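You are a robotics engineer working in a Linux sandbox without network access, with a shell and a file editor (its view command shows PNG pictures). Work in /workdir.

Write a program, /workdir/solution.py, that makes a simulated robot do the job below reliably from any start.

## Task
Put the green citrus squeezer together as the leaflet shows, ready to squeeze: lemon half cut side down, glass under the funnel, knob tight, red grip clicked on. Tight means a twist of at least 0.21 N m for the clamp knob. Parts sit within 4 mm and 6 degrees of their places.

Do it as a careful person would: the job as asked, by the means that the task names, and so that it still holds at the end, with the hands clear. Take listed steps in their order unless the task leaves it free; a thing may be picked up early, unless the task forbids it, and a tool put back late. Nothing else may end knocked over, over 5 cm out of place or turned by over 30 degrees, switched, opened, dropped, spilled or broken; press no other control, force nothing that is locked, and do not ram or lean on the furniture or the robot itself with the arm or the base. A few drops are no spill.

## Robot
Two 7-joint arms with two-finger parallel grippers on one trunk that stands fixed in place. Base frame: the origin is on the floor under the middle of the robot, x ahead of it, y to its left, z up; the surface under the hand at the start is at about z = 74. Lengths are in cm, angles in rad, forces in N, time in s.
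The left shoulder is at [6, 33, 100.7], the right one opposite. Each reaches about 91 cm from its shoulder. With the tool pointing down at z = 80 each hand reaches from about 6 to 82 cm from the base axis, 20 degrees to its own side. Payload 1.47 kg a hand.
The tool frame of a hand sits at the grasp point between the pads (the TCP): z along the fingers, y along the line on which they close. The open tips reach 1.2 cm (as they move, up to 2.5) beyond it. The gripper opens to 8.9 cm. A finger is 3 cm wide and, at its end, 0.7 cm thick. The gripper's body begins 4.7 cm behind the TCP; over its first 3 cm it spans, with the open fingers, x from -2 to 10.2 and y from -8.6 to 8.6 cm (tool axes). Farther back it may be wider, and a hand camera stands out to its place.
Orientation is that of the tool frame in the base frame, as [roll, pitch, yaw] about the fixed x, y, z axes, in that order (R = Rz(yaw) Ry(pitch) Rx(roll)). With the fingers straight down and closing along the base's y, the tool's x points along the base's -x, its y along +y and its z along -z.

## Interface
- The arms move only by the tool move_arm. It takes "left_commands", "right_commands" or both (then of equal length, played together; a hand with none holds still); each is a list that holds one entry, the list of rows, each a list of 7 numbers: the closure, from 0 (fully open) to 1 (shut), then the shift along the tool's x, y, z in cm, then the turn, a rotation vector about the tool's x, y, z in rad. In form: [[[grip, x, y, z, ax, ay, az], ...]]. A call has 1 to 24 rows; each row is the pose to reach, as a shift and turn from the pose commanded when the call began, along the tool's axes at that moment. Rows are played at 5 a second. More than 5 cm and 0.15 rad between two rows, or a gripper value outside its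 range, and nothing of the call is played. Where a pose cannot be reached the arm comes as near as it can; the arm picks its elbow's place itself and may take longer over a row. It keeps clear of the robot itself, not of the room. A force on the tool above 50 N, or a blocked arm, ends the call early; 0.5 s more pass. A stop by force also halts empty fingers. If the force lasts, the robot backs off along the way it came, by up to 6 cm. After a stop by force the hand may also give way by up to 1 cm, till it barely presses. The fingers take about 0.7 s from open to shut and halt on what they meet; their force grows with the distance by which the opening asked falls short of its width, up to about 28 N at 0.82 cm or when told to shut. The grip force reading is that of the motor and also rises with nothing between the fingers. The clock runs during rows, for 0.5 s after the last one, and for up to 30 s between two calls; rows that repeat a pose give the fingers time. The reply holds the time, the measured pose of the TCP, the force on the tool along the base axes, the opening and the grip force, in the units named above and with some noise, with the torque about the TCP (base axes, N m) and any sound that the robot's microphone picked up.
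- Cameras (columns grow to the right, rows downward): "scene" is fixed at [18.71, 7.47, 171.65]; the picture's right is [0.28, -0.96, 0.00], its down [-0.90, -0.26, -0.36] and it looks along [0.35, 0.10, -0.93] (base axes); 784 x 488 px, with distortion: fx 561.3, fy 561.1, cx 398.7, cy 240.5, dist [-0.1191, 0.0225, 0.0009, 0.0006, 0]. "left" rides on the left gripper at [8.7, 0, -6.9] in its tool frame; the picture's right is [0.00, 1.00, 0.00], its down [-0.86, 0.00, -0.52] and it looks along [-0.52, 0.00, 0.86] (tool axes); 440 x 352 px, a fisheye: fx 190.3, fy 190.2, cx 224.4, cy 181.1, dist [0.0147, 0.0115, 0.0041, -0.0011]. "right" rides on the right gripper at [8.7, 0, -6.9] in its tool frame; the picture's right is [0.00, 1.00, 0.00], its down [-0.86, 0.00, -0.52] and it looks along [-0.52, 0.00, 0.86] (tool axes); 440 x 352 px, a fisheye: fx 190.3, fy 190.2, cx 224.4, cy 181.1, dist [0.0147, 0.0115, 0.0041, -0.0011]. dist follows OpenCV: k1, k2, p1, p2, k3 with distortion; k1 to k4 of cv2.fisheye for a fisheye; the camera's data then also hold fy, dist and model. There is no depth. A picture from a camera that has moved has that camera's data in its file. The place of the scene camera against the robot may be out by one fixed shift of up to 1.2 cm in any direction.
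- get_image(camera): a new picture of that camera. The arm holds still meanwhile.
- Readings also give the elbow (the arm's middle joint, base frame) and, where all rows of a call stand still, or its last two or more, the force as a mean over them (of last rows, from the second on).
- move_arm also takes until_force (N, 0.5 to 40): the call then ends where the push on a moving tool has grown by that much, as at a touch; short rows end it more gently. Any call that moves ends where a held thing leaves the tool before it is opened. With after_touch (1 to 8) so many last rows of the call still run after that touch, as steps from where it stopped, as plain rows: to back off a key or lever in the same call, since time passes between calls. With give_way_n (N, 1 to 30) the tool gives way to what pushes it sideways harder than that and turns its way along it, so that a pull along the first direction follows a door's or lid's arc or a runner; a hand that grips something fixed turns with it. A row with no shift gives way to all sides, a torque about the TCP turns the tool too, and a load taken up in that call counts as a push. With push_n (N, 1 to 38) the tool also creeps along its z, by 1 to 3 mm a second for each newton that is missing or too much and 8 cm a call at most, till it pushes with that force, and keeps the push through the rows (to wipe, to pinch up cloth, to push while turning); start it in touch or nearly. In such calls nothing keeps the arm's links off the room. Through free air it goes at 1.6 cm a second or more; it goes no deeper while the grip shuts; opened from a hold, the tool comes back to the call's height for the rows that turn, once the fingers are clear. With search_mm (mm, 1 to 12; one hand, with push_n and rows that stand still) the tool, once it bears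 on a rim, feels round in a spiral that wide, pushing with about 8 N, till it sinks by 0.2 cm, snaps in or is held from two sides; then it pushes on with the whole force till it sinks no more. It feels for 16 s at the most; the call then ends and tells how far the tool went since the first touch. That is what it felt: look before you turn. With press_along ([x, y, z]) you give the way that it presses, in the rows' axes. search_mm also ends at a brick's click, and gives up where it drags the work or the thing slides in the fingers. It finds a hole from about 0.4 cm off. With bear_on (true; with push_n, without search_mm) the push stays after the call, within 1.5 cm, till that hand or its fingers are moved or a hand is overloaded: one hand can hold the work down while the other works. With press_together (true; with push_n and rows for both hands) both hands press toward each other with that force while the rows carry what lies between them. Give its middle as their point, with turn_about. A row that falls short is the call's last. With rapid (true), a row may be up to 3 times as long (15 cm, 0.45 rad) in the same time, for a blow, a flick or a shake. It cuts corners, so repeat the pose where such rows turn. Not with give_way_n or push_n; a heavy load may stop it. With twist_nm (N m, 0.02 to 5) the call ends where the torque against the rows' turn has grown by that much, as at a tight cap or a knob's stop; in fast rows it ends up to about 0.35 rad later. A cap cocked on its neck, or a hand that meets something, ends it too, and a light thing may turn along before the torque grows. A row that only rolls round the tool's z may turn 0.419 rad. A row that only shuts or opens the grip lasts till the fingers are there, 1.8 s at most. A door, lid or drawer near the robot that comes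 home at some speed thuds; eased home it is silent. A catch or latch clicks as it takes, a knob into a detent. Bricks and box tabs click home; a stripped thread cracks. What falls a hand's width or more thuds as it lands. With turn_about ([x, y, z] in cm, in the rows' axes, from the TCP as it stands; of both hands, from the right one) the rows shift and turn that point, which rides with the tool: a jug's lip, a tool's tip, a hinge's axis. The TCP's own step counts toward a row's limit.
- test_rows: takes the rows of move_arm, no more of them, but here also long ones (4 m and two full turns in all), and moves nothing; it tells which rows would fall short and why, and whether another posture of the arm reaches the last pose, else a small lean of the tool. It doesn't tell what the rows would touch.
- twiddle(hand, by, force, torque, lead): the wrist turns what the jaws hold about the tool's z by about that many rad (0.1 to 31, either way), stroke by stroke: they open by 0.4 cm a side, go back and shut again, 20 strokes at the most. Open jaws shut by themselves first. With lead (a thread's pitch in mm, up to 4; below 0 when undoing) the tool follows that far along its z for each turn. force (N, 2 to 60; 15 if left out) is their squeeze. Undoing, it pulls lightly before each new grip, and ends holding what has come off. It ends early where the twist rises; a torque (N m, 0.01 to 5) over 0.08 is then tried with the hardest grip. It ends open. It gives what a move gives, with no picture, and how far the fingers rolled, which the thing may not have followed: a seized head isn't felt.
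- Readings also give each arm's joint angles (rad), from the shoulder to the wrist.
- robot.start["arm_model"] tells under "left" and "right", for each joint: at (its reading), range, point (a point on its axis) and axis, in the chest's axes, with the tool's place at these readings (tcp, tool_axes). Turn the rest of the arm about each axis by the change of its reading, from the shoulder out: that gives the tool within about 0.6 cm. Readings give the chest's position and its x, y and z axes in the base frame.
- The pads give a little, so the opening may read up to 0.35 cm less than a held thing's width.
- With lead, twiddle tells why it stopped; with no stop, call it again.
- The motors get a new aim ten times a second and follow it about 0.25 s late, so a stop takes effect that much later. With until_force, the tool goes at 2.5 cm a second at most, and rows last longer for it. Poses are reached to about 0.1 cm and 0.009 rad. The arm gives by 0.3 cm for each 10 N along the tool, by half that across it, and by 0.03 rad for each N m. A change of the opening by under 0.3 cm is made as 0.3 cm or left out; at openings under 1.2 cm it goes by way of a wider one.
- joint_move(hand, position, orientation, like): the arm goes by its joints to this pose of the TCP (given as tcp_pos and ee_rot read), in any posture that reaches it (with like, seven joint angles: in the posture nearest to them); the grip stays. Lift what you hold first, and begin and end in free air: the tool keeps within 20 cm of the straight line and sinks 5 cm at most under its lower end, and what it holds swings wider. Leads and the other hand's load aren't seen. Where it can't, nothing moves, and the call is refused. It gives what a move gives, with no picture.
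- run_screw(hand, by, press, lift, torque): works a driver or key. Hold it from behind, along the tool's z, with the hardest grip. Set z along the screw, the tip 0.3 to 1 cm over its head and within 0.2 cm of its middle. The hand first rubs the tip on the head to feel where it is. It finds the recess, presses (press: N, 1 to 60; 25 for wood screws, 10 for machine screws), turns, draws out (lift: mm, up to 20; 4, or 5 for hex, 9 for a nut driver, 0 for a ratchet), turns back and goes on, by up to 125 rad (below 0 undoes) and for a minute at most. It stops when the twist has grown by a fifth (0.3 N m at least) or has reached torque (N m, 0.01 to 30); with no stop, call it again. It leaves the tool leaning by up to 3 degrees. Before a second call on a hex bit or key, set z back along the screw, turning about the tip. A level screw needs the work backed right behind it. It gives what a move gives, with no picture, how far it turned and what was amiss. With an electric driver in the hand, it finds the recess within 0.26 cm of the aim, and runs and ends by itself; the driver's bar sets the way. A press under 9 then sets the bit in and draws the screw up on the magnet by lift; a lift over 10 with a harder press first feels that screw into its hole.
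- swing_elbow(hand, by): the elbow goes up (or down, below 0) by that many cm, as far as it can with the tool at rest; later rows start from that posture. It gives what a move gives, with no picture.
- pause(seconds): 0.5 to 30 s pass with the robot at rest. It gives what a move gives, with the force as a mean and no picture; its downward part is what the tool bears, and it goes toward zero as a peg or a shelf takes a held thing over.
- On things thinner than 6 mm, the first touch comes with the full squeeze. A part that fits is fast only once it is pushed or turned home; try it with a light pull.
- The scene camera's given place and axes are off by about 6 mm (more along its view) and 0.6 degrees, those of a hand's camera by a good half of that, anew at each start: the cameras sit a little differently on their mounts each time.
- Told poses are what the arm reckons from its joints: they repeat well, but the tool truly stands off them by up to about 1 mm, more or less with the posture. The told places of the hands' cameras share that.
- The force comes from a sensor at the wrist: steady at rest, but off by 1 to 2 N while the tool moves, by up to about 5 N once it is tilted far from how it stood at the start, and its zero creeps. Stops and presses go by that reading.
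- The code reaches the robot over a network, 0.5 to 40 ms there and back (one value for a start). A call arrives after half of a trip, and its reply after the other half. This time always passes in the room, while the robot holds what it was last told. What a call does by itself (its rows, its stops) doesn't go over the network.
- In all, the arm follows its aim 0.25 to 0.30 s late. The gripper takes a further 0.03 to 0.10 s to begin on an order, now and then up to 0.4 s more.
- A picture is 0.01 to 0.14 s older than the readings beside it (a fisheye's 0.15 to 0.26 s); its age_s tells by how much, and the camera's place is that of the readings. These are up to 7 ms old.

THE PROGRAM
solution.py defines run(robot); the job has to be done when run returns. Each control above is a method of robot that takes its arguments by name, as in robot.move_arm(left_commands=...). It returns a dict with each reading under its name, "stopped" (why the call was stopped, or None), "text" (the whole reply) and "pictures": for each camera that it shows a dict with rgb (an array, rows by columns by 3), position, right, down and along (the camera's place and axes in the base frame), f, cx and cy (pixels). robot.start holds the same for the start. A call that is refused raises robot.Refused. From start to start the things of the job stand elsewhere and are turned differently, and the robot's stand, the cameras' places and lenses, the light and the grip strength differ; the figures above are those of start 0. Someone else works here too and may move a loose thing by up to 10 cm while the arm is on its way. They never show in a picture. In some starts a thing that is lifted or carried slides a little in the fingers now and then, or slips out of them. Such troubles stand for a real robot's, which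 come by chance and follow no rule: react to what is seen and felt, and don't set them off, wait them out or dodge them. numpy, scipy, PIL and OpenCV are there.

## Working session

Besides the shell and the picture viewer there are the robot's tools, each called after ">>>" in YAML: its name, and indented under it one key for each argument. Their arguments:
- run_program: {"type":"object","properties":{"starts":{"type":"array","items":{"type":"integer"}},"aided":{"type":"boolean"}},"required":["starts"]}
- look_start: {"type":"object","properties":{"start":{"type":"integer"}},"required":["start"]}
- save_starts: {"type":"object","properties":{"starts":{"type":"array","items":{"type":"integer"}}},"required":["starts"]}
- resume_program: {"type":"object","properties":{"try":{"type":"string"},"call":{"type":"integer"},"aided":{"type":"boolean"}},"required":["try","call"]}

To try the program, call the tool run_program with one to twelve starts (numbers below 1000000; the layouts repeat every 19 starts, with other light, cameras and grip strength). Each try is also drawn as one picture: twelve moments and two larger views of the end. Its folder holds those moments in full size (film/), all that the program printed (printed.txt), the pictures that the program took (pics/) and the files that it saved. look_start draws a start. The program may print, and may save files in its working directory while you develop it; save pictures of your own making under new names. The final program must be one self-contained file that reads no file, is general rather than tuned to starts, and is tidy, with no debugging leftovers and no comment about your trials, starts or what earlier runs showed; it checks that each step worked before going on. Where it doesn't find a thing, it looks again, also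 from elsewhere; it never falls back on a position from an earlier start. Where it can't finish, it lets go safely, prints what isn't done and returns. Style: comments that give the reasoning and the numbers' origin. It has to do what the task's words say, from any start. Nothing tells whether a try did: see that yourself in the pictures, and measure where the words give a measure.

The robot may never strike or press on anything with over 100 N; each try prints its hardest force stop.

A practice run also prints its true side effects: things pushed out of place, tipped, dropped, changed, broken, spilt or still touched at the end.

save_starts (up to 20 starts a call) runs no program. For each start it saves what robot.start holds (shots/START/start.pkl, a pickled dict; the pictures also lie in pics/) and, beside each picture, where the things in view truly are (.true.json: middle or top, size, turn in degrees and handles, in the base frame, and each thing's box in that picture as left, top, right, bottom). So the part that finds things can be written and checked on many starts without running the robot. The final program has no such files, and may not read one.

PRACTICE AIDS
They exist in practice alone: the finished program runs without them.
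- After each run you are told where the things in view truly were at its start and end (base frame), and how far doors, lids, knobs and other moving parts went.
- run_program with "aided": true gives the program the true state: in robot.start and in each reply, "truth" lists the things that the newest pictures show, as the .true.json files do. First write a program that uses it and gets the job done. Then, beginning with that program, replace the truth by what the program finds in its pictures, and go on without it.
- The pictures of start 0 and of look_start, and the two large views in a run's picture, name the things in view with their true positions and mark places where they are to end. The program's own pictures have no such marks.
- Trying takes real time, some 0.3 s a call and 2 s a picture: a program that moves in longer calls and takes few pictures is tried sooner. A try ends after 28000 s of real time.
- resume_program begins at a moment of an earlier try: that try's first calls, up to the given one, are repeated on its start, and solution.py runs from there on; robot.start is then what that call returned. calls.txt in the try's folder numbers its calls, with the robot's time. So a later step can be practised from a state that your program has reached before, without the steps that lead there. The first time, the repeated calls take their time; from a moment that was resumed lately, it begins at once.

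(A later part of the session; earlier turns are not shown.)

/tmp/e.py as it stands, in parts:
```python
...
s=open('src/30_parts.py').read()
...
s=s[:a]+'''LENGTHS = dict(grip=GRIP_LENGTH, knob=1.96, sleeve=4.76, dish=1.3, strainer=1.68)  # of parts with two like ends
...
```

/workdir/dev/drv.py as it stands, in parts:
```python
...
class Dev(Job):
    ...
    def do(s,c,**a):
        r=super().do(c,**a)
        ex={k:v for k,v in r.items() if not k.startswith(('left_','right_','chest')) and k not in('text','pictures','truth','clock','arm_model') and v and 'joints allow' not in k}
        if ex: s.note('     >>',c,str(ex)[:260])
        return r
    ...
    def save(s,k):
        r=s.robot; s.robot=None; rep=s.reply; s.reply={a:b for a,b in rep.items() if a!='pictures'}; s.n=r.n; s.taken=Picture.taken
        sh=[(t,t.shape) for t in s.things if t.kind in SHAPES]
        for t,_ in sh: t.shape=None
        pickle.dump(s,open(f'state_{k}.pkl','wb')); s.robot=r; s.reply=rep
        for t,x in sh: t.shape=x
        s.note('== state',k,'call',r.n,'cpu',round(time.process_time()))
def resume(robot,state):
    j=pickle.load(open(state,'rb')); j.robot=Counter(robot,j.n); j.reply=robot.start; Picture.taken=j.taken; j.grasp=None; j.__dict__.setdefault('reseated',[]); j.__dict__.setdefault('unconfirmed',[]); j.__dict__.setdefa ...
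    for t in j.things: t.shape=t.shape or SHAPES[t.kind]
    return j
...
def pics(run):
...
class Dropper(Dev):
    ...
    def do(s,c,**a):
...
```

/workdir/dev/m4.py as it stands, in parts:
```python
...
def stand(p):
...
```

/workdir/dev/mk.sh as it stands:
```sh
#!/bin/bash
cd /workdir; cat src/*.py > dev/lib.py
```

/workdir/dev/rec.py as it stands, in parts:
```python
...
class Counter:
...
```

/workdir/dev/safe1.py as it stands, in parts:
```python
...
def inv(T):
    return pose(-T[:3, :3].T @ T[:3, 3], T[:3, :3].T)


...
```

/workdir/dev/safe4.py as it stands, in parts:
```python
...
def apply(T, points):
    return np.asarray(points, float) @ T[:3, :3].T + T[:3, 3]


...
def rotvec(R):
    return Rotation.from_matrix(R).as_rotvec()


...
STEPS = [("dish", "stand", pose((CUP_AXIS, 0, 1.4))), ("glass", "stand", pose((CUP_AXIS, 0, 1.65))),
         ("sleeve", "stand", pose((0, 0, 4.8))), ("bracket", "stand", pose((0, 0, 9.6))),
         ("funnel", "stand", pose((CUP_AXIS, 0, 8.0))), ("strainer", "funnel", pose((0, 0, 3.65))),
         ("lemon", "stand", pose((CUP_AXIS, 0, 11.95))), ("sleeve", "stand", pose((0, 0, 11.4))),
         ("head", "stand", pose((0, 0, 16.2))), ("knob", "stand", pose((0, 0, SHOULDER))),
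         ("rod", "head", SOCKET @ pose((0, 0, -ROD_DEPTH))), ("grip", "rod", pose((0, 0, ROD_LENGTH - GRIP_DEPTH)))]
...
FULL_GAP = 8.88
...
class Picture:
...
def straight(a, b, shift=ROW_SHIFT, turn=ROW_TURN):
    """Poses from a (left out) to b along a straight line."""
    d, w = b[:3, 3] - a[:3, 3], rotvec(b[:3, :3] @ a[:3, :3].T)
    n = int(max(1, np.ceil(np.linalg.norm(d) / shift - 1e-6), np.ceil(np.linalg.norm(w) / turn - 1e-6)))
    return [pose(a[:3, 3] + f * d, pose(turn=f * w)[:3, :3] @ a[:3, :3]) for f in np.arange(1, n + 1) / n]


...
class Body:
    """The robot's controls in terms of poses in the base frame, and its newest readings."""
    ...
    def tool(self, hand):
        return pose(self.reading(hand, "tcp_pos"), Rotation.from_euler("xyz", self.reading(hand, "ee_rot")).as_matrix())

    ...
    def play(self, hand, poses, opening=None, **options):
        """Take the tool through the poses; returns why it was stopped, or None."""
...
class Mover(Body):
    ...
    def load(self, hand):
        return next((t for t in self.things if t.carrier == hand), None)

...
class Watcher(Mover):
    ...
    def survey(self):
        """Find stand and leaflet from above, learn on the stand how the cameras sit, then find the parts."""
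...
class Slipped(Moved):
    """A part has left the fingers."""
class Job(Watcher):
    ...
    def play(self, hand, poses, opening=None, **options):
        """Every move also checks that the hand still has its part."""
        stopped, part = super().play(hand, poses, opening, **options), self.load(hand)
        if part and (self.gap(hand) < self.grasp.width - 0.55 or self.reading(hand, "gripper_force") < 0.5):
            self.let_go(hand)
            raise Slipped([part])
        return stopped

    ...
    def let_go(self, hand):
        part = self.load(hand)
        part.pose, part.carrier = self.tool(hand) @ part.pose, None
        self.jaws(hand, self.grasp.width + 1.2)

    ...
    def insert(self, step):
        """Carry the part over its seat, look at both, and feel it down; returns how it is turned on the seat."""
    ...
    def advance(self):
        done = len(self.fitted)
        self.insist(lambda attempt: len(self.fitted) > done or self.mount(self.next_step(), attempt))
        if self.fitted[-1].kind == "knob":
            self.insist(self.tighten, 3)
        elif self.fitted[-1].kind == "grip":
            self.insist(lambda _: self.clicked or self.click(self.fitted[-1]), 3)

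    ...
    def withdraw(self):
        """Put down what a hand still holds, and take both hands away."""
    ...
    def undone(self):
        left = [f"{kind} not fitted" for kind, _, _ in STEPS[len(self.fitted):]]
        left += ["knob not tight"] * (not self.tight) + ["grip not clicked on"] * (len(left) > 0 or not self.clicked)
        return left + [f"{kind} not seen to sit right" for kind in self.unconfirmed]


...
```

>>> run_program:
  starts: [136,137,138,139,140,141]

```text
start 136: the program ran to its end; ended at 1334 s after 661 calls; force stops 0; side effects: none; picture: runs/078_start136/film.png
truly, at the start (base frame, cm): squeezer stand middle [65.0, 10.2, 85.8], turned -102.0 degrees; drip dish middle [46.9, 1.6, 74.7], turned -159.0 degrees; juice glass middle [73.0, 25.8, 76.8], turned 48.0 degrees; spacer sleeve middle [69.2, 40.8, 76.4], turned 77.0 degrees; spacer sleeve middle [77.9, 5.1, 76.4], turned -6.0 degrees; funnel bracket middle [58.7, 31.1, 74.9], turned -148.0 degrees; juice funnel middle [48.5, 15.7, 76.2], turned 55.0 degrees; round strainer middle [77.7, -6.9, 74.8], turned 9.0 degrees; small lemon half middle [62.4, -8.0, 75.7], turned -30.0 degrees; squeezer head middle [48.5, -9.6, 78.1], turned 67.0 degrees; lever rod middle [76.8, -18.2, 74.7], turned 91.0 degrees; clamp knob middle [47.9, -21.9, 75.0], turned -169.0 degrees; lever grip middle [68.4, -20.3, 75.2], turned -175.0 degrees
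truly, at the end (base frame, cm): squeezer stand middle [65.0, 10.2, 85.8], turned -102.0 degrees; drip dish middle [63.6, 10.6, 76.1], turned 38.0 degrees; juice glass middle [63.7, 10.7, 78.5], turned -175.0 degrees; spacer sleeve middle [69.6, 9.2, 87.8], turned 2.0 degrees; spacer sleeve middle [69.7, 9.1, 81.2], turned -79.0 degrees; funnel bracket middle [65.3, 10.1, 84.5], turned -102.0 degrees; juice funnel middle [63.6, 10.5, 84.4], turned -122.0 degrees; round strainer middle [63.7, 10.5, 86.7], turned 131.0 degrees; small lemon half middle [63.8, 10.6, 87.8], turned 151.0 degrees; squeezer head middle [65.7, 9.4, 94.3], turned -103.0 degrees; lever rod middle [66.6, 6.7, 101.0], turned 76.0 degrees; clamp knob middle [69.6, 9.2, 97.2], turned -77.0 degrees; lever grip middle [68.8, 6.2, 106.8], turned -106.0 degrees; crank knob middle [51.2, 50.5, 75.6], turned -90.0 degrees; mill paddle middle [50.2, 61.0, 78.7], turned -90.0 degrees; crown nut middle [60.2, 50.5, 74.8], turned -90.0 degrees
The squeezer is ready.

start 137: the program ran to its end; ended at 1221 s after 558 calls; force stops 0; side effects: none; picture: runs/078_start137/film.png
truly, at the start (base frame, cm): squeezer stand middle [58.2, 10.0, 85.8], turned -90.0 degrees; drip dish middle [47.4, 25.4, 74.7], turned -173.0 degrees; juice glass middle [46.1, 38.1, 76.8], turned -153.0 degrees; spacer sleeve middle [44.7, 8.7, 76.4], turned -152.0 degrees; spacer sleeve middle [59.8, 27.0, 76.4], turned 40.0 degrees; funnel bracket middle [59.7, 39.1, 74.9], turned -142.0 degrees; juice funnel middle [70.7, 25.4, 76.2], turned 16.0 degrees; round strainer middle [63.8, -23.7, 74.8], turned -134.0 degrees; small lemon half middle [70.2, -3.0, 75.7], turned 158.0 degrees; squeezer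 head middle [73.3, 11.2, 78.1], turned -39.0 degrees; lever rod middle [59.8, -9.7, 74.7], turned 99.0 degrees; clamp knob middle [41.9, -3.6, 75.0], turned -178.0 degrees; lever grip middle [72.0, -11.6, 75.2], turned -61.0 degrees; crank knob middle [46.2, 55.5, 75.6], turned -90.0 degrees
truly, at the end (base frame, cm): squeezer stand middle [58.2, 10.1, 85.8], turned -91.0 degrees; drip dish middle [56.7, 10.2, 76.1], turned -68.0 degrees; juice glass middle [56.7, 10.2, 78.5], turned -4.0 degrees; spacer sleeve middle [63.0, 10.0, 81.2], turned -107.0 degrees; spacer sleeve middle [62.9, 10.1, 87.8], turned 144.0 degrees; funnel bracket middle [58.6, 10.1, 84.5], turned -91.0 degrees; juice funnel middle [56.8, 10.2, 84.4], turned -30.0 degrees; round strainer middle [56.9, 10.1, 86.7], turned -46.0 degrees; small lemon half middle [56.7, 10.3, 87.8], turned -69.0 degrees; squeezer head middle [59.1, 9.5, 94.3], turned -91.0 degrees; lever rod middle [60.5, 7.0, 101.0], turned 92.0 degrees; clamp knob middle [62.9, 10.1, 97.2], turned 88.0 degrees; lever grip middle [62.8, 7.0, 106.8], turned -91.0 degrees; crank knob middle [46.2, 55.5, 75.6], turned -90.0 degrees; mill paddle middle [45.2, 66.0, 78.7], turned -90.0 degrees; crown nut middle [55.2, 55.5, 74.8], turned -90.0 degrees
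The squeezer is ready.

start 138: the program ran to its end; ended at 1192 s after 554 calls; force stops 0; side effects: none; picture: runs/078_start138/film.png
truly, at the start (base frame, cm): squeezer stand middle [55.5, 7.0, 85.8], turned -1.0 degrees; drip dish middle [38.6, 15.2, 74.7], turned 151.0 degrees; juice glass middle [38.3, 4.3, 76.8], turned 176.0 degrees; spacer sleeve middle [63.9, -5.7, 76.4], turned -36.0 degrees; spacer sleeve middle [67.7, 5.4, 76.4], turned -52.0 degrees; funnel bracket middle [49.9, 36.4, 74.9], turned -102.0 degrees; juice funnel middle [60.1, 22.8, 76.2], turned 78.0 degrees; round strainer middle [35.6, -11.8, 74.8], turned 139.0 degrees; small lemon half middle [38.7, -21.8, 75.7], turned 167.0 degrees; squeezer head middle [53.5, -16.2, 78.1], turned 85.0 degrees; lever rod middle [57.8, -28.3, 74.7], turned 81.0 degrees; clamp knob middle [36.1, -2.7, 75.0], turned -116.0 degrees; lever grip middle [69.9, -18.2, 75.2], turned -104.0 degrees; crank knob middle [41.2, 45.5, 75.6], turned -90.0 degrees; crown nut middle [50.2, 45.5, 74.8], turned -90.0 degrees
truly, at the end (base frame, cm): squeezer stand middle [55.3, 7.3, 85.8], turned -3.0 degrees; drip dish middle [55.3, 5.9, 76.1], turned -122.0 degrees; juice glass middle [55.3, 5.9, 78.5], turned -172.0 degrees; spacer sleeve middle [55.5, 12.0, 87.8], turned -158.0 degrees; spacer sleeve middle [55.5, 12.0, 81.2], turned -54.0 degrees; funnel bracket middle [55.3, 7.6, 84.5], turned -3.0 degrees; juice funnel middle [55.2, 5.9, 84.4], turned 15.0 degrees; round strainer middle [55.2, 6.0, 86.7], turned -149.0 degrees; small lemon half middle [55.2, 6.1, 87.8], turned 89.0 degrees; squeezer head middle [55.9, 8.1, 94.3], turned -3.0 degrees; lever rod middle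 [58.4, 9.4, 101.0], turned 104.0 degrees; clamp knob middle [55.5, 12.0, 97.2], turned -65.0 degrees; lever grip middle [58.5, 11.7, 106.8], turned -93.0 degrees; mill paddle middle [40.2, 56.0, 78.7], turned -90.0 degrees; crank knob middle [41.2, 45.5, 75.6], turned -90.0 degrees; thumb nut middle [50.2, 52.0, 74.6], turned -90.0 degrees
The squeezer is ready.

start 139: the program ran to its end; ended at 971 s after 393 calls; force stops 0; side effects: none; picture: runs/078_start139/film.png
truly, at the start (base frame, cm): squeezer stand middle [53.7, 10.1, 85.8], turned -86.0 degrees; drip dish middle [41.7, 45.8, 74.7], turned -154.0 degrees; juice glass middle [37.2, 22.9, 76.8], turned 176.0 degrees; spacer sleeve middle [48.9, 25.6, 76.4], turned -32.0 degrees; spacer sleeve middle [65.7, 17.0, 76.4], turned 166.0 degrees; funnel bracket middle [61.5, 40.0, 74.9], turned -27.0 degrees; juice funnel middle [59.2, 26.6, 76.2], turned -24.0 degrees; round strainer middle [39.4, 7.6, 74.8], turned 0.0 degrees; small lemon half middle [52.6, -11.3, 75.7], turned -15.0 degrees; squeezer head middle [53.2, -2.6, 78.1], turned 88.0 degrees; lever rod middle [61.4, -14.2, 74.7], turned 65.0 degrees; clamp knob middle [36.6, -19.7, 75.0], turned -129.0 degrees; lever grip middle [39.3, -1.1, 75.2], turned -81.0 degrees; crank knob middle [41.2, 60.5, 75.6], turned -90.0 degrees; crown nut middle [50.2, 60.5, 74.8], turned -90.0 degrees
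truly, at the end (base frame, cm): squeezer stand middle [53.7, 10.1, 85.8], turned -86.0 degrees; drip dish middle [52.3, 10.1, 76.1], turned 89.0 degrees; juice glass middle [52.4, 9.8, 78.5], turned -46.0 degrees; spacer sleeve middle [48.9, 25.6, 76.4], turned -32.0 degrees; spacer sleeve middle [58.5, 10.3, 81.2], turned 169.0 degrees; funnel bracket middle [54.1, 10.1, 84.4], turned -86.0 degrees; juice funnel middle [52.3, 10.0, 84.2], turned 10.0 degrees; round strainer middle [52.3, 10.0, 86.6], turned -88.0 degrees; small lemon half middle [52.5, 2.4, 76.6], turned 67.0 degrees; squeezer head middle [53.2, -2.6, 78.1], turned 88.0 degrees; lever rod middle [61.4, -14.2, 74.7], turned 65.0 degrees; clamp knob middle [36.6, -19.7, 75.0], turned -129.0 degrees; lever grip middle [39.3, -1.1, 75.2], turned -81.0 degrees; crank knob middle [41.2, 60.5, 75.6], turned -90.0 degrees; crown nut middle [50.2, 60.5, 74.8], turned -90.0 degrees; mill paddle middle [40.2, 71.0, 78.7], turned -90.0 degrees
Stopped: the lemon and the head not where expected.
Not done: lemon not fitted, sleeve not fitted, head not fitted, knob not fitted, rod not fitted, grip not fitted, knob not tight, grip not clicked on

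start 140: the program ran to its end; ended at 1297 s after 592 calls; force stops 0; side effects: none; picture: runs/078_start140/film.png
truly, at the start (base frame, cm): squeezer stand middle [65.0, 16.5, 85.8], turned 85.0 degrees; drip dish middle [36.9, 29.6, 74.7], turned 174.0 degrees; juice glass middle [37.5, 48.1, 76.8], turned -103.0 degrees; spacer sleeve middle [44.9, 11.3, 76.4], turned 56.0 degrees; spacer sleeve middle [67.1, 28.6, 76.4], turned 8.0 degrees; funnel bracket middle [61.7, 46.0, 74.9], turned 125.0 degrees; juice funnel middle [46.8, 28.6, 76.2], turned 89.0 degrees; round strainer middle [46.3, 3.1, 74.8], turned -107.0 degrees; small lemon half middle [69.1, 0.3, 75.7], turned -122.0 degrees; squeezer head middle [36.6, -20.4, 78.1], turned 24.0 degrees; lever rod middle [56.2, -8.1, 74.7], turned 71.0 degrees; clamp knob middle [39.0, -8.3, 75.0], turned 64.0 degrees; lever grip middle [45.7, -6.7, 75.2], turned -60.0 degrees
truly, at the end (base frame, cm): squeezer stand middle [59.9, 11.5, 85.8], turned 86.0 degrees; drip dish middle [61.5, 11.5, 76.1], turned -146.0 degrees; juice glass middle [61.6, 11.5, 78.5], turned 162.0 degrees; spacer sleeve middle [55.2, 11.9, 81.2], turned -113.0 degrees; spacer sleeve middle [55.2, 11.9, 87.8], turned 3.0 degrees; funnel bracket middle [59.6, 11.6, 84.5], turned 86.0 degrees; juice funnel middle [61.4, 11.4, 84.4], turned -36.0 degrees; round strainer middle [61.5, 11.5, 86.7], turned -52.0 degrees; small lemon half middle [61.5, 11.4, 87.8], turned 22.0 degrees; squeezer head middle [59.1, 12.2, 94.3], turned 85.0 degrees; lever rod middle [57.8, 14.7, 101.0], turned 105.0 degrees; clamp knob middle [55.2, 11.9, 97.2], turned -79.0 degrees; lever grip middle [55.5, 14.9, 106.8],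 turned 82.0 degrees; crank knob middle [41.2, 60.5, 75.6], turned -90.0 degrees; crown nut middle [50.2, 60.5, 74.8], turned -90.0 degrees; mill paddle middle [40.2, 71.0, 78.7], turned -90.0 degrees
The squeezer is ready.

start 141: the program ran to its end; ended at 645 s after 236 calls; force stops 0; side effects: none; picture: runs/078_start141/film.png
truly, at the start (base frame, cm): squeezer stand middle [60.3, -0.8, 85.8], turned -93.0 degrees; drip dish middle [52.9, 32.1, 74.7], turned 157.0 degrees; juice glass middle [72.0, 23.2, 76.8], turned 59.0 degrees; spacer sleeve middle [70.6, -11.2, 76.4], turned -43.0 degrees; spacer sleeve middle [72.1, 3.9, 76.4], turned -179.0 degrees; funnel bracket middle [60.1, 16.0, 74.9], turned -99.0 degrees; juice funnel middle [43.4, 6.1, 76.2], turned -94.0 degrees; round strainer middle [45.0, -7.9, 74.8], turned -81.0 degrees; small lemon half middle [48.7, -32.1, 75.7], turned -119.0 degrees; squeezer head middle [56.7, -14.8, 78.1], turned 114.0 degrees; lever rod middle [69.8, -23.2, 74.7], turned 90.0 degrees; clamp knob middle [44.6, -22.0, 75.0], turned 53.0 degrees; lever grip middle [62.7, -25.3, 75.2], turned -106.0 degrees; crank knob middle [46.2, 45.5, 75.6], turned -90.0 degrees; crown nut middle [55.2, 45.5, 74.8], turned -90.0 degrees
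truly, at the end (base frame, cm): squeezer stand middle [60.3, -0.8, 85.8], turned -93.0 degrees; drip dish middle [58.8, -0.8, 76.1], turned 169.0 degrees; juice glass middle [58.8, -0.8, 78.5], turned 26.0 degrees; spacer sleeve middle [70.6, -11.2, 76.4], turned -43.0 degrees; spacer sleeve middle [65.0, -1.1, 81.2], turned 148.0 degrees; funnel bracket middle [69.7, 7.2, 75.5], turned -96.0 degrees; juice funnel middle [43.4, 6.1, 76.2], turned -94.0 degrees; round strainer middle [45.0, -7.9, 74.8], turned -81.0 degrees; small lemon half middle [48.7, -32.1, 75.7], turned -119.0 degrees; squeezer head middle [56.7, -14.8, 78.1], turned 114.0 degrees; lever rod middle [69.8, -23.2, 74.7], turned 90.0 degrees; clamp knob middle [44.6, -22.0, 75.0], turned 53.0 degrees; lever grip middle [62.7, -25.3, 75.2], turned -106.0 degrees; mill paddle middle [45.2, 56.0, 78.7], turned -90.0 degrees; crank knob middle [46.2, 45.5, 75.6], turned -90.0 degrees; thumb nut middle [55.2, 52.0, 74.6], turned -90.0 degrees
Stopped: the bracket not where expected.
Not done: bracket not fitted, funnel not fitted, strainer not fitted, lemon not fitted, sleeve not fitted, head not fitted, knob not fitted, rod not fitted, grip not fitted, knob not tight, grip not clicked on
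```

View /workdir/runs/078_start141/film.png

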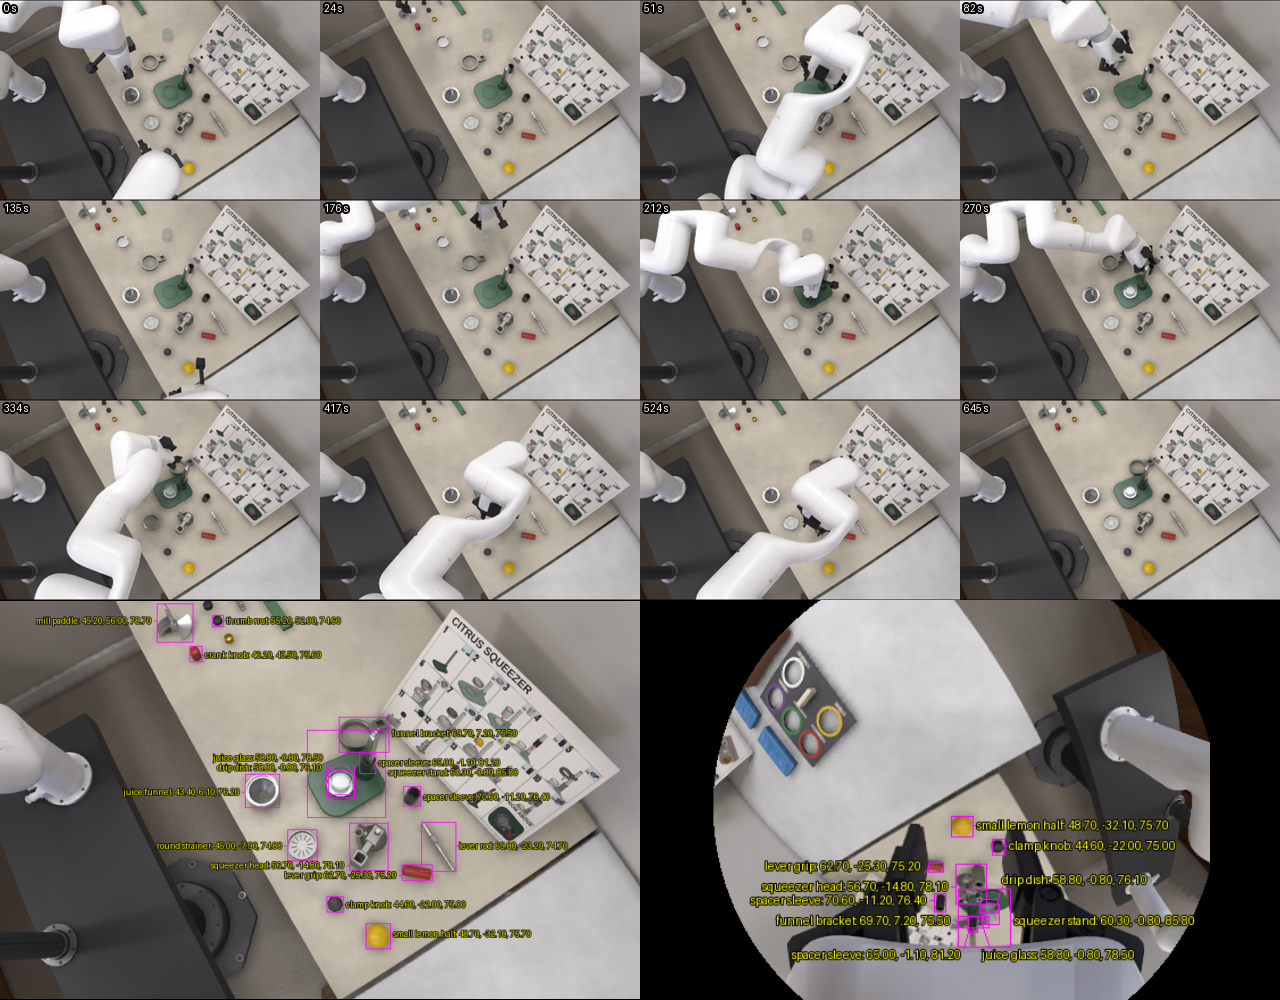

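View /workdir/runs/078_start139/film.png

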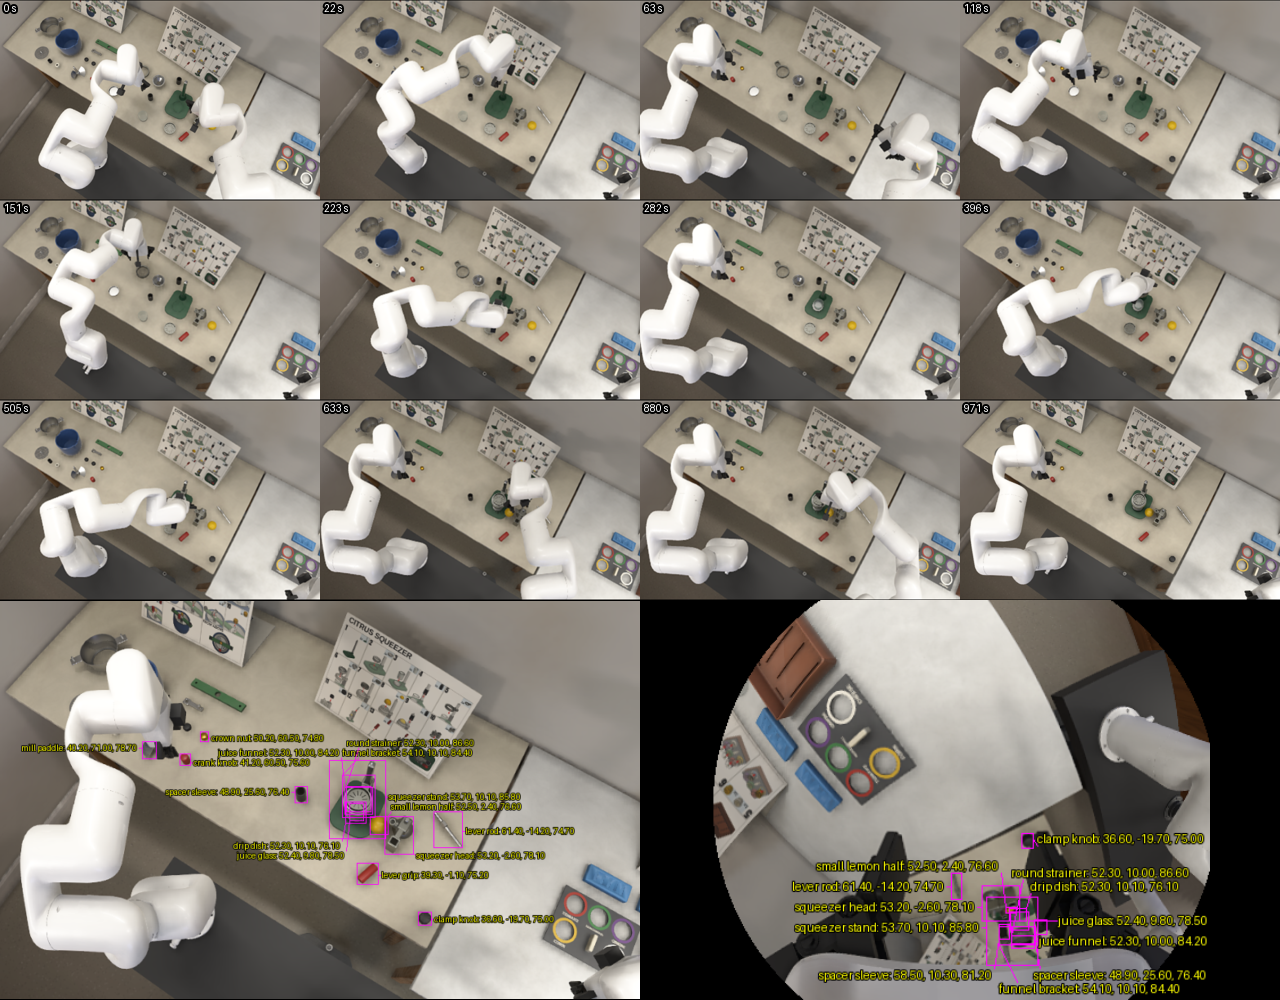

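```bash
cd /workdir && for r in 139 141; do echo $r; ls runs/078_start$r/pics | grep png | tr '\n' ' ' | sed 's/.png//g; s/_left/L/g; s/_right/R/g'; echo; done
```

```text
139
000L 000R 000_scene 012L 015L 019R 021R 024R 027R 033R 035R 041L 043L 049L 051L 058R 061R 068L 070L 074L 081L 083L 087L 098L 102L 107L 113R 120R 122R 127R 133R 137L 143L 146L 148L 162L 167L 174L 176L 184L 190L 192L 196L 208L 211L 213L 217L 219L 225L 227L 230L 236L 239L 243L 246L 252L 254L 257L 270L 273L 277L 279L 290L 292L 298L 300L 305R 315R 317R 319R 321R 326L 328L 331R 333R 336R 338R 341R 343R 347L 349L 352R 354R 357R 360R 362R 364R 369L 371L 375R 377R 380R 382R 384R 386R 391L 393L 396R 398R 401R 403R 406R 408R 413L 415L 418R 420R 423R 425R 428R 430R 434L 436L 439R 441R 
141
000L 000R 000_scene 013L 015L 019R 022R 024R 027R 033R 035R 042L 046L 052L 054L 061R 063R 066R 068R 075L 077L 079L 082L 084L 091L 093L 098L 109L 112L 118L 120L 124L 130L 135L 142L 144L 146L 157L 163R 169R 171R 181L 183L 185L 187L 196R 205L 207L 211L 222L 224L 231R 239L 241L 246L 252L 254L 257L 261L 263L 265L 269L 272L 274L 
```

```bash
cd /workdir && cat > dev/mont.py <<'EOT'
import sys,glob
from PIL import Image,ImageDraw
run=sys.argv[1]; ns=sys.argv[2].split(','); cols=int(sys.argv[3]) if len(sys.argv)>3 else 3
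W=Image.new('RGB',(440*cols,352*((len(ns)+cols-1)//cols)))
for i,n in enumerate(ns):
    f=glob.glob(f'/workdir/runs/{run}/pics/{int(n):03d}_*.png')[0]; im=Image.open(f).convert('RGB'); ImageDraw.Draw(im).text((4,4),f.split('/')[-1],fill='yellow'); W.paste(im,(440*(i%cols),352*(i//cols)))
W.save('/workdir/dev/mont.png')
EOT
python3 dev/mont.py 078_start141 181,187,196,205,207,211; sed -n 150,190p runs/078_start141/calls.txt | cut -c1-60 | tr '\n' ';'
```

```text
150 360.4 s move_arm;151 360.4 s get_image;152 365.8 s move_arm;153 365.8 s get_image;154 367.2 s move_arm;155 367.2 s get_image;156 373.7 s move_arm;157 377.8 s move_arm;158 381.9 s joint_move;159 394.1 s move_arm;160 399.5 s move_arm;161 404.1 s move_arm;162 404.1 s get_image;163 409.5 s move_arm;164 410.5 s move_arm;165 416.9 s move_arm;166 422.2 s move_arm;167 423.2 s move_arm;168 428.7 s move_arm;169 432.4 s move_arm;170 432.4 s get_image;171 435.6 s move_arm;172 435.6 s get_image;173 442.2 s move_arm;174 443.8 s move_arm;175 443.8 s get_image;176 449.2 s move_arm;177 451.6 s move_arm;178 457.1 s move_arm;179 462.7 s move_arm;180 468.2 s move_arm;181 471.4 s move_arm;182 473.4 s joint_move;183 478.8 s move_arm;184 483.0 s move_arm;185 483.0 s get_image;186 486.6 s move_arm;187 486.6 s get_image;188 493.0 s move_arm;189 495.2 s move_arm;190 501.5 s move_arm;
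```

View /workdir/dev/mont.png

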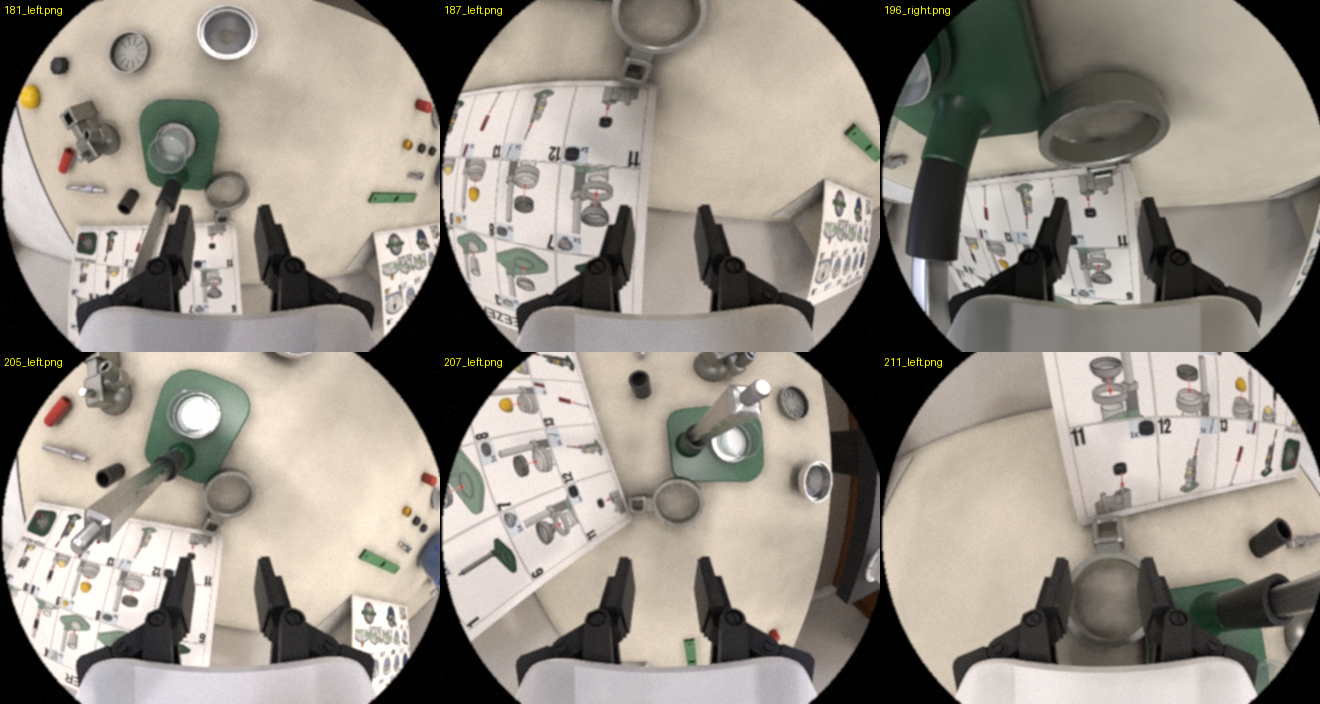

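```bash
cd /workdir && python3 dev/mont.py 078_start139 319,321,326,331,333,336; sed -n 255,275p runs/078_start139/calls.txt | cut -c1-60 | tr '\n' ';'
```

```text
255 595.7 s move_arm;256 597.9 s move_arm;257 597.9 s get_image;258 601.3 s move_arm;259 601.3 s get_image;260 609.2 s move_arm;261 611.2 s move_arm;262 617.4 s move_arm;263 618.2 s move_arm;264 618.2 s get_image;265 619.0 s move_arm;266 620.9 s move_arm;267 622.1 s move_arm;268 623.1 s move_arm;269 627.0 s move_arm;270 632.5 s move_arm;271 637.9 s move_arm;272 638.6 s move_arm;273 638.7 s get_image;274 642.0 s move_arm;275 642.1 s get_image;
```

View /workdir/dev/mont.png

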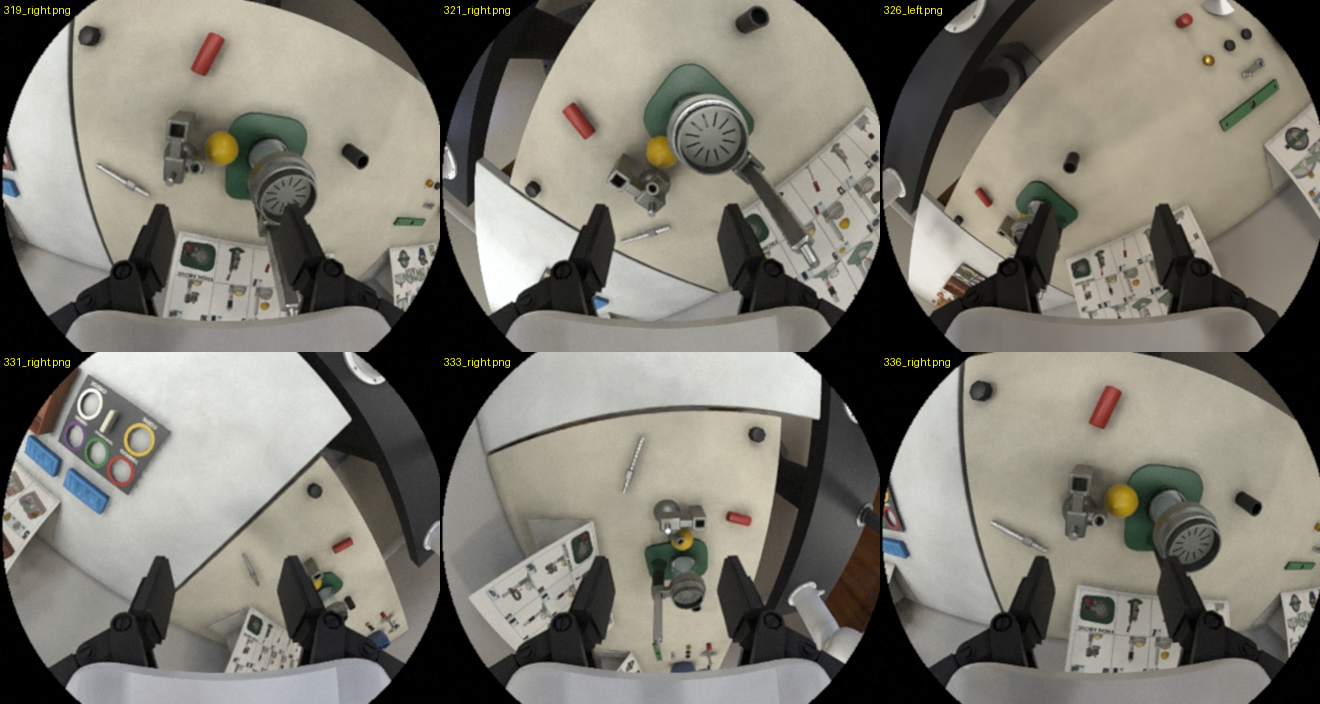

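```bash
cd /workdir && python3 dev/mont.py 078_start139 273,279,292,298,300,305; sed -n 215,256p runs/078_start139/calls.txt | cut -c1-60 | sed 's/move_arm/m/; s/get_image/PIC/' | tr '\n' ';'
```

```text
215 524.1 s m;216 524.1 s PIC;217 529.7 s m;218 530.6 s m;219 530.6 s PIC;220 531.4 s m;221 532.2 s m;222 533.2 s m;223 534.3 s m;224 535.5 s m;225 536.6 s m;226 537.8 s m;227 539.0 s m;228 540.1 s m;229 541.1 s m;230 543.0 s m;231 543.1 s PIC;232 548.6 s m;233 553.8 s m;234 553.8 s PIC;235 559.5 s m;236 563.5 s m;237 563.5 s PIC;238 569.4 s m;239 569.4 s PIC;240 570.2 s m;241 575.6 s m;242 576.4 s m;243 577.3 s m;244 578.3 s m;245 579.6 s m;246 580.5 s m;247 581.5 s m;248 582.5 s m;249 583.4 s m;250 583.4 s PIC;251 585.2 s m;252 585.3 s PIC;253 589.1 s m;254 590.2 s m;255 595.7 s m;256 597.9 s m;
```

View /workdir/dev/mont.png

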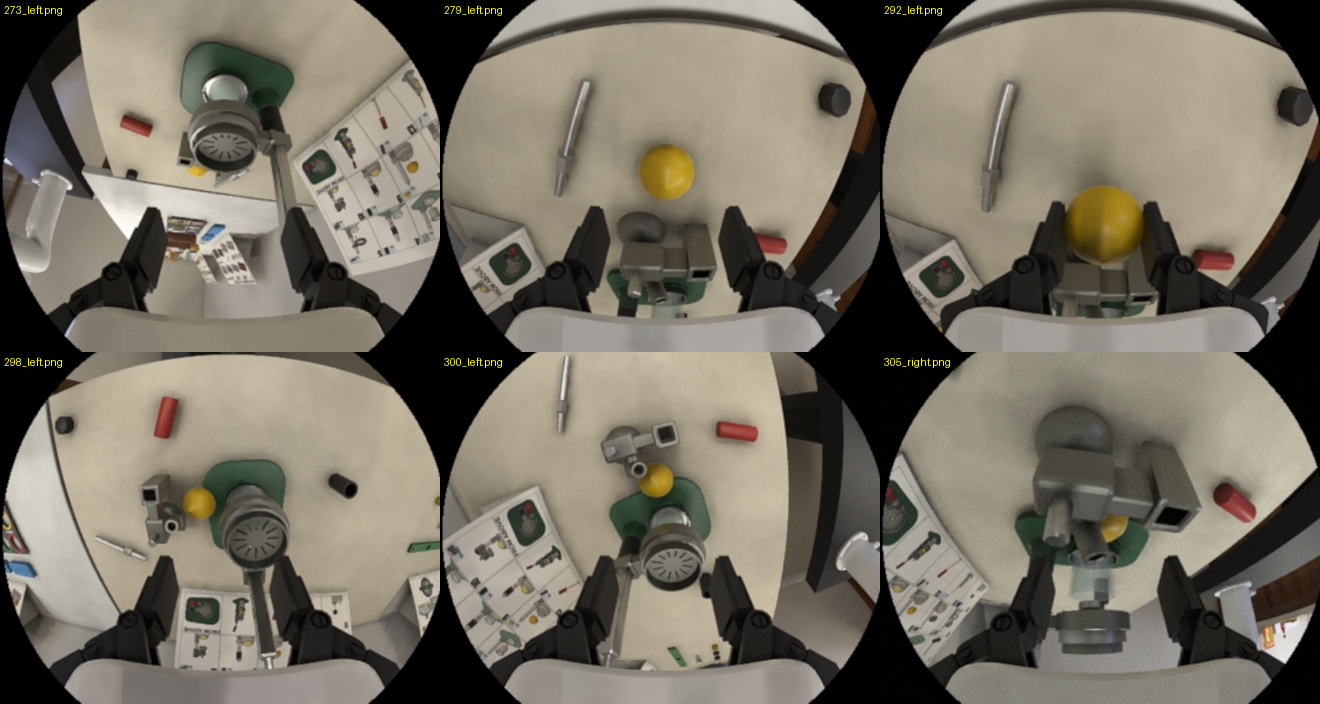

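```bash
cd /workdir && python3 - <<'EOT'
import glob,re
for f in sorted(glob.glob('runs/0[2-5]*/notes.txt')):
    L=[l for l in open(f) if 'true-mine' not in l and '>>' not in l]
    t=''.join(L)
    if 'DROP' in t or 'closed lemon' not in t or int(f[5:8])<33: continue
    out=[]
    for i,l in enumerate(L):
        if 'closed lemon' in l:
            w=l.split(); r=[x for x in L[max(0,i-8):i] if 'reach lemon' in x]; tilt=r[-1].split('tilt')[1].split()[0] if r else '?'
            ev='?'
            for m in L[i+1:i+9]:
                if 'TROUBLE' in m: ev='DROP@%d'%(int(m.split()[0])-int(w[0])); break
                if 'lowered' in m: ev='ok'; break
            out.append(f'{w[5]}/{float(w[6]):.0f}N/t{float(tilt) if tilt!="?" else -1:.0f}:{ev}')
    print(f[5:-10].replace('_start','_'),' '.join(out),'S%d'%t.count('SLID'),end=' | ')
EOT
```

```text
033_58 4.48/6N/t8:ok S0 | 033_59 4.53/6N/t8:DROP@7 4.67/12N/t8:ok S0 | 033_64 4.52/6N/t8:ok S0 | 035_59 4.81/6N/t36:? 4.76/8N/t60:DROP@15 4.49/6N/t8:ok S0 | 037_79 4.44/4N/t8:ok S0 | 037_80 4.52/8N/t8:ok S0 | 037_81 4.48/6N/t8:DROP@6 S0 | 037_82 4.45/5N/t8:ok S0 | 037_83 4.46/8N/t8:ok S0 | 038_84 4.56/9N/t0:ok S0 | 038_85 4.52/8N/t0:DROP@9 S2 | 038_87 4.47/5N/t12:ok S0 | 038_91 4.52/6N/t8:ok S0 | 038_94 4.48/6N/t8:DROP@6 4.45/6N/t8:ok S1 | 038_98 4.49/6N/t8:DROP@6 4.49/6N/t8:ok S0 | 040_94 4.68/5N/t8:ok S0 | 041_81 4.68/5N/t8:DROP@8 S0 | 042_98 4.63/6N/t8:ok S0 | 045_100 4.77/11N/t1:ok S0 | 045_101 4.72/13N/t0:ok S1 | 045_102 4.61/12N/t8:ok S0 | 045_103 4.72/11N/t0:ok S0 | 045_104 4.77/11N/t0:ok S1 | 053_104 4.80/10N/t0:ok S0 | 054_104 4.77/9N/t0:ok S0 | 056_106 4.80/10N/t0:ok S3 | 056_107 4.77/8N/t0:ok S2 | 056_108 4.75/10N/t0:ok S0 | 056_109 4.80/10N/t0:ok S0 | 056_110 4.69/14N/t0:ok S0 | 056_111 4.77/9N/t0:DROP@6 S0 | 057_112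 4.76/12N/t0:ok S1 | 057_113 4.80/9N/t0:ok S1 | 057_114 4.72/14N/t0:ok S0 | 057_115 4.76/10N/t0:ok S0 | 057_116 4.76/12N/t0:ok S1 | 057_117 4.75/10N/t0:ok S0 | 059_118 4.73/10N/t0:ok S0 | 059_119 4.75/9N/t0:ok S2 | 059_120 4.76/11N/t0:ok S0 | 059_121 4.68/10N/t8:ok S3 | 059_122 4.74/12N/t0:ok S0 | 059_123 4.75/9N/t0:DROP@6 4.81/10N/t0:DROP@6 S1 | 
```

```bash
cd /workdir && export OMP_NUM_THREADS=1 && cat > dev/k9.py <<'EOT'
import sys,glob,pickle; sys.path.insert(0,'/workdir/dev')
from drv import *
for d in sorted(glob.glob('/workdir/runs/0[45][5679]_*'))[:40]:
    if not os.path.exists(d+'/pics.pkl') or d.split('/')[-1][:3] not in('045','056','057','059'): continue
    out=[]
    with open(d+'/pics.pkl','rb') as f:
        while True:
            try: e=pickle.load(f)
            except EOFError: break
            for t in e['things']:
                if t[0]=='lemon' and t[2]:
                    h=t[2]; r=e['read']; tr=[x for x in e['truth'] or [] if 'lemon' in x['name']]
                    out.append('%.2f/%.0f%s'%(r[h+'_finger_gap'],r[h+'_gripper_force'],'/%.1f'%(r[h+'_tcp_pos'][2]-tr[0]['centre'][2]) if tr else ''))
    print(d[-3:],*out,end=' | ')
print()
EOT
python3 dev/k9.py; grep -h -B2 "SLID" runs/05[679]*/notes.txt | grep " hold " | cut -c17-120
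```

```text
100 4.77/12/0.6 4.77/12/0.6 4.77/12/0.7 | 101 4.72/13/0.6 4.72/12/0.8 4.72/12/0.7 | 102 4.61/12/0.8 4.61/11/1.0 4.61/12/0.9 | 103 4.72/11/0.8 4.72/10/0.8 4.72/10/0.8 | 104 4.77/11/0.6 4.77/11/0.7 4.77/10/0.7 | 105 | 106 4.80/10/0.6 4.80/10/0.7 4.80/10/0.7 | 107 4.77/8/0.7 4.77/8/0.8 4.77/8/0.8 | 108 4.75/10/0.6 4.75/10/0.7 4.75/10/0.7 | 109 4.80/10/0.7 4.80/10/0.7 4.80/10/0.8 | 110 4.69/14/0.8 4.69/14/0.8 4.69/14/0.7 | 111 4.77/9/0.7 4.77/10/0.7 | 112 4.76/12/0.7 4.76/12/0.8 4.72/11/0.7 | 113 4.80/9/0.6 4.80/8/0.7 4.80/9/0.7 | 114 4.72/14/0.6 4.72/14/0.7 4.72/13/0.7 | 115 4.76/9/0.7 4.76/9/0.7 4.76/9/0.8 | 116 4.76/12/0.7 4.76/12/0.8 4.76/12/0.7 | 117 4.75/10/0.6 4.75/10/0.7 4.75/10/0.7 | 118 4.73/10/0.7 4.73/10/0.7 4.73/10/0.8 | 119 4.75/9/0.8 4.75/10/0.8 4.75/9/0.7 | 120 4.76/10/0.7 4.76/10/0.7 4.76/10/0.8 | 121 4.68/10/0.8 4.68/10/1.0 4.68/10/0.9 | 122 4.74/11/0.7 4.74/12/0.7 4.74/11/0.7 | 123 4.75/8/0.7 4.75/8/0.8 4.81/10/0.6 4.81/10/0.7 | 
 hold 44.81 125.18 [0.16 -0.00 -0.04 | -0.0 -10.7 -0.1] [0.20 -0.01 0.70]
 hold 36.79 143.05 [0.05 -0.00 0.39 | 0.2 0.4 -0.0] [0.07 -0.01 0.39]
 hold 28.02 51.80 [-0.14 0.00 -0.50 | -0.0 5.0 -0.0] [0.03 0.01 -0.37]
 hold 28.39 97.68 [0.00 0.01 0.48 | -0.0 -0.6 -0.0] [-0.03 0.01 0.48]
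 hold 69.43 179.93 [0.17 -0.01 -0.02 | -0.5 -4.1 -0.1] [0.06 -0.01 0.26]
 hold 68.58 125.49 [-0.02 -0.00 0.17 | 0.1 0.3 0.0] [-0.00 -0.01 0.17]
 hold 15.40 30.63 [0.13 0.00 -0.11 | 0.0 -4.0 -0.0] [-0.05 0.00 -0.15]
 hold 25.77 46.65 [0.16 -0.01 -0.05 | 0.1 -0.4 -0.3] [0.14 -0.03 -0.03]
 hold 8.01 71.74 [0.13 0.00 0.18 | 0.1 1.2 -0.0] [0.24 -0.01 0.24]
 hold 36.71 72.81 [-0.10 -0.00 0.12 | 0.0 7.0 0.0] [0.54 -0.00 0.44]
 hold 31.93 58.89 [0.01 0.00 -0.23 | -0.2 -0.4 -0.0] [-0.02 0.01 -0.23]
 hold 39.62 78.88 [-0.05 0.00 0.09 | -0.0 4.5 -0.1] [0.36 0.00 0.28]
 hold 33.42 121.08 [0.03 -0.00 0.29 | -0.0 -0.6 0.0] [-0.01 0.00 0.29]
 hold 33.77 134.39 [0.04 -0.00 0.23 | -0.1 1.2 0.0] [0.08 0.00 0.23]
```

```bash
cd /workdir && cat >> dev/drv.py <<'EOT'
class Stress(Dev):
    """drops each part once, somewhere on the way to its seat"""
    armed=None; todo=(); depth=0
    def insert(s,step):
        if len(s.fitted) in s.todo: s.armed=step; s.todo.remove(len(s.fitted))
        try: return super().insert(step)
        finally: s.armed=None
    def drive(s,hand,path,room,opening=None,rest=0):
        if s.armed and s.load(hand):
            s.armed=None; p=s.load(hand)
            rows=[T for a,b in zip([s.tool(hand)]+path,path) for T in straight(a,b,2.5,0.12)]
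            k=int(len(rows)*s.rng.uniform(*s.span)); k=min(max(k,2),len(rows)-1)
            if k>3: Body.play(s,hand,rows[:k-3])
            here=s.tool(hand); st=[np.r_[T[:3,3],rotvec(T[:3,:3])] for T in (inv(here)@T for T in rows[max(k-3,0):k+1])]
            op=max(0,1-(s.grasp.width+0.8)/FULL_GAP)
            s.do('move_arm',**{hand+'_commands':[[[s.closure[hand] if i<len(st)-2 else op,*map(float,x)] for i,x in enumerate(st)]]})
            s.note('DROP',p.kind,k,len(rows),apply(inv(s.stand.pose),s.tool(hand)[:3,3])); s.dropped=p.kind
            s.let_go(hand); raise Slipped([p])
        return super().drive(hand,path,room,opening,rest)
    def recover(s,trouble):
        try: return super().recover(trouble)
        finally:
            kind=STEPS[min(len(s.fitted),11)][0]
            for t in s.robot.truth or []:
                if NAMES.get(t['name'])==kind: s.note('   LIES',kind,apply(inv(s.stand.pose),np.array(t['centre'])),t['tilt'])
            if isinstance(trouble,Slipped) and s.robot.n>0: s.save('drop%d'%len(s.fitted))
    def note(s,*w):
        with open('notes.txt','a') as f: print(f'{s.robot.n:4d} p{Picture.taken:<3d} {s.reply["clock"]:6.0f}',*map(fmt,w),file=f)
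def stress(robot,state=None,todo=range(12),span=(0.3,1.0),upto=12):
    j=resume(robot,state) if state else Stress(Counter(robot)); j.__class__=Stress
    j.todo=list(todo); j.span=span; j.rng=np.random.default_rng(int(time.time()*1e3)%10000); log=[]
    pickle.dump(pickle.load(open(os.path.dirname(state)+'/start.pkl','rb')) if state else {k:v for k,v in robot.start.items() if k!='pictures'},open('start.pkl','wb'))
    try:
        if not state: j.tag='survey'; j.survey(); j.save(0)
        for k in range(len(j.fitted),upto):
            j.tag=f'{k}{STEPS[k][0]}'; n=j.robot.n; j.advance(); j.save(k+1); log.append(f'{STEPS[k][0]}:{j.robot.n-n}')
        j.withdraw(); print('DONE' if not j.undone() else j.undone()[:2],*log)
    except Stuck as e: j.save('stuck'); print('STUCK',j.tag,j.robot.n,e,*log); j.withdraw()
    except Exception: print('CRASH',j.tag,j.robot.n,traceback.format_exc()[-700:])
EOT
cat > dev/mkstress.sh <<'EOF'
#!/bin/bash
cd /workdir; dev/mk.sh
cat > solution.py <<EOT
import os
os.environ['OMP_NUM_THREADS']=os.environ['OPENBLAS_NUM_THREADS']='1'
import sys; sys.path.insert(0,'/workdir/dev')
from drv import *
def run(robot): stress(robot,$1)
EOT
EOF
chmod +x dev/mkstress.sh; dev/mkstress.sh "None"; python3 -c "import solution"
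```

```text
(no output)
```

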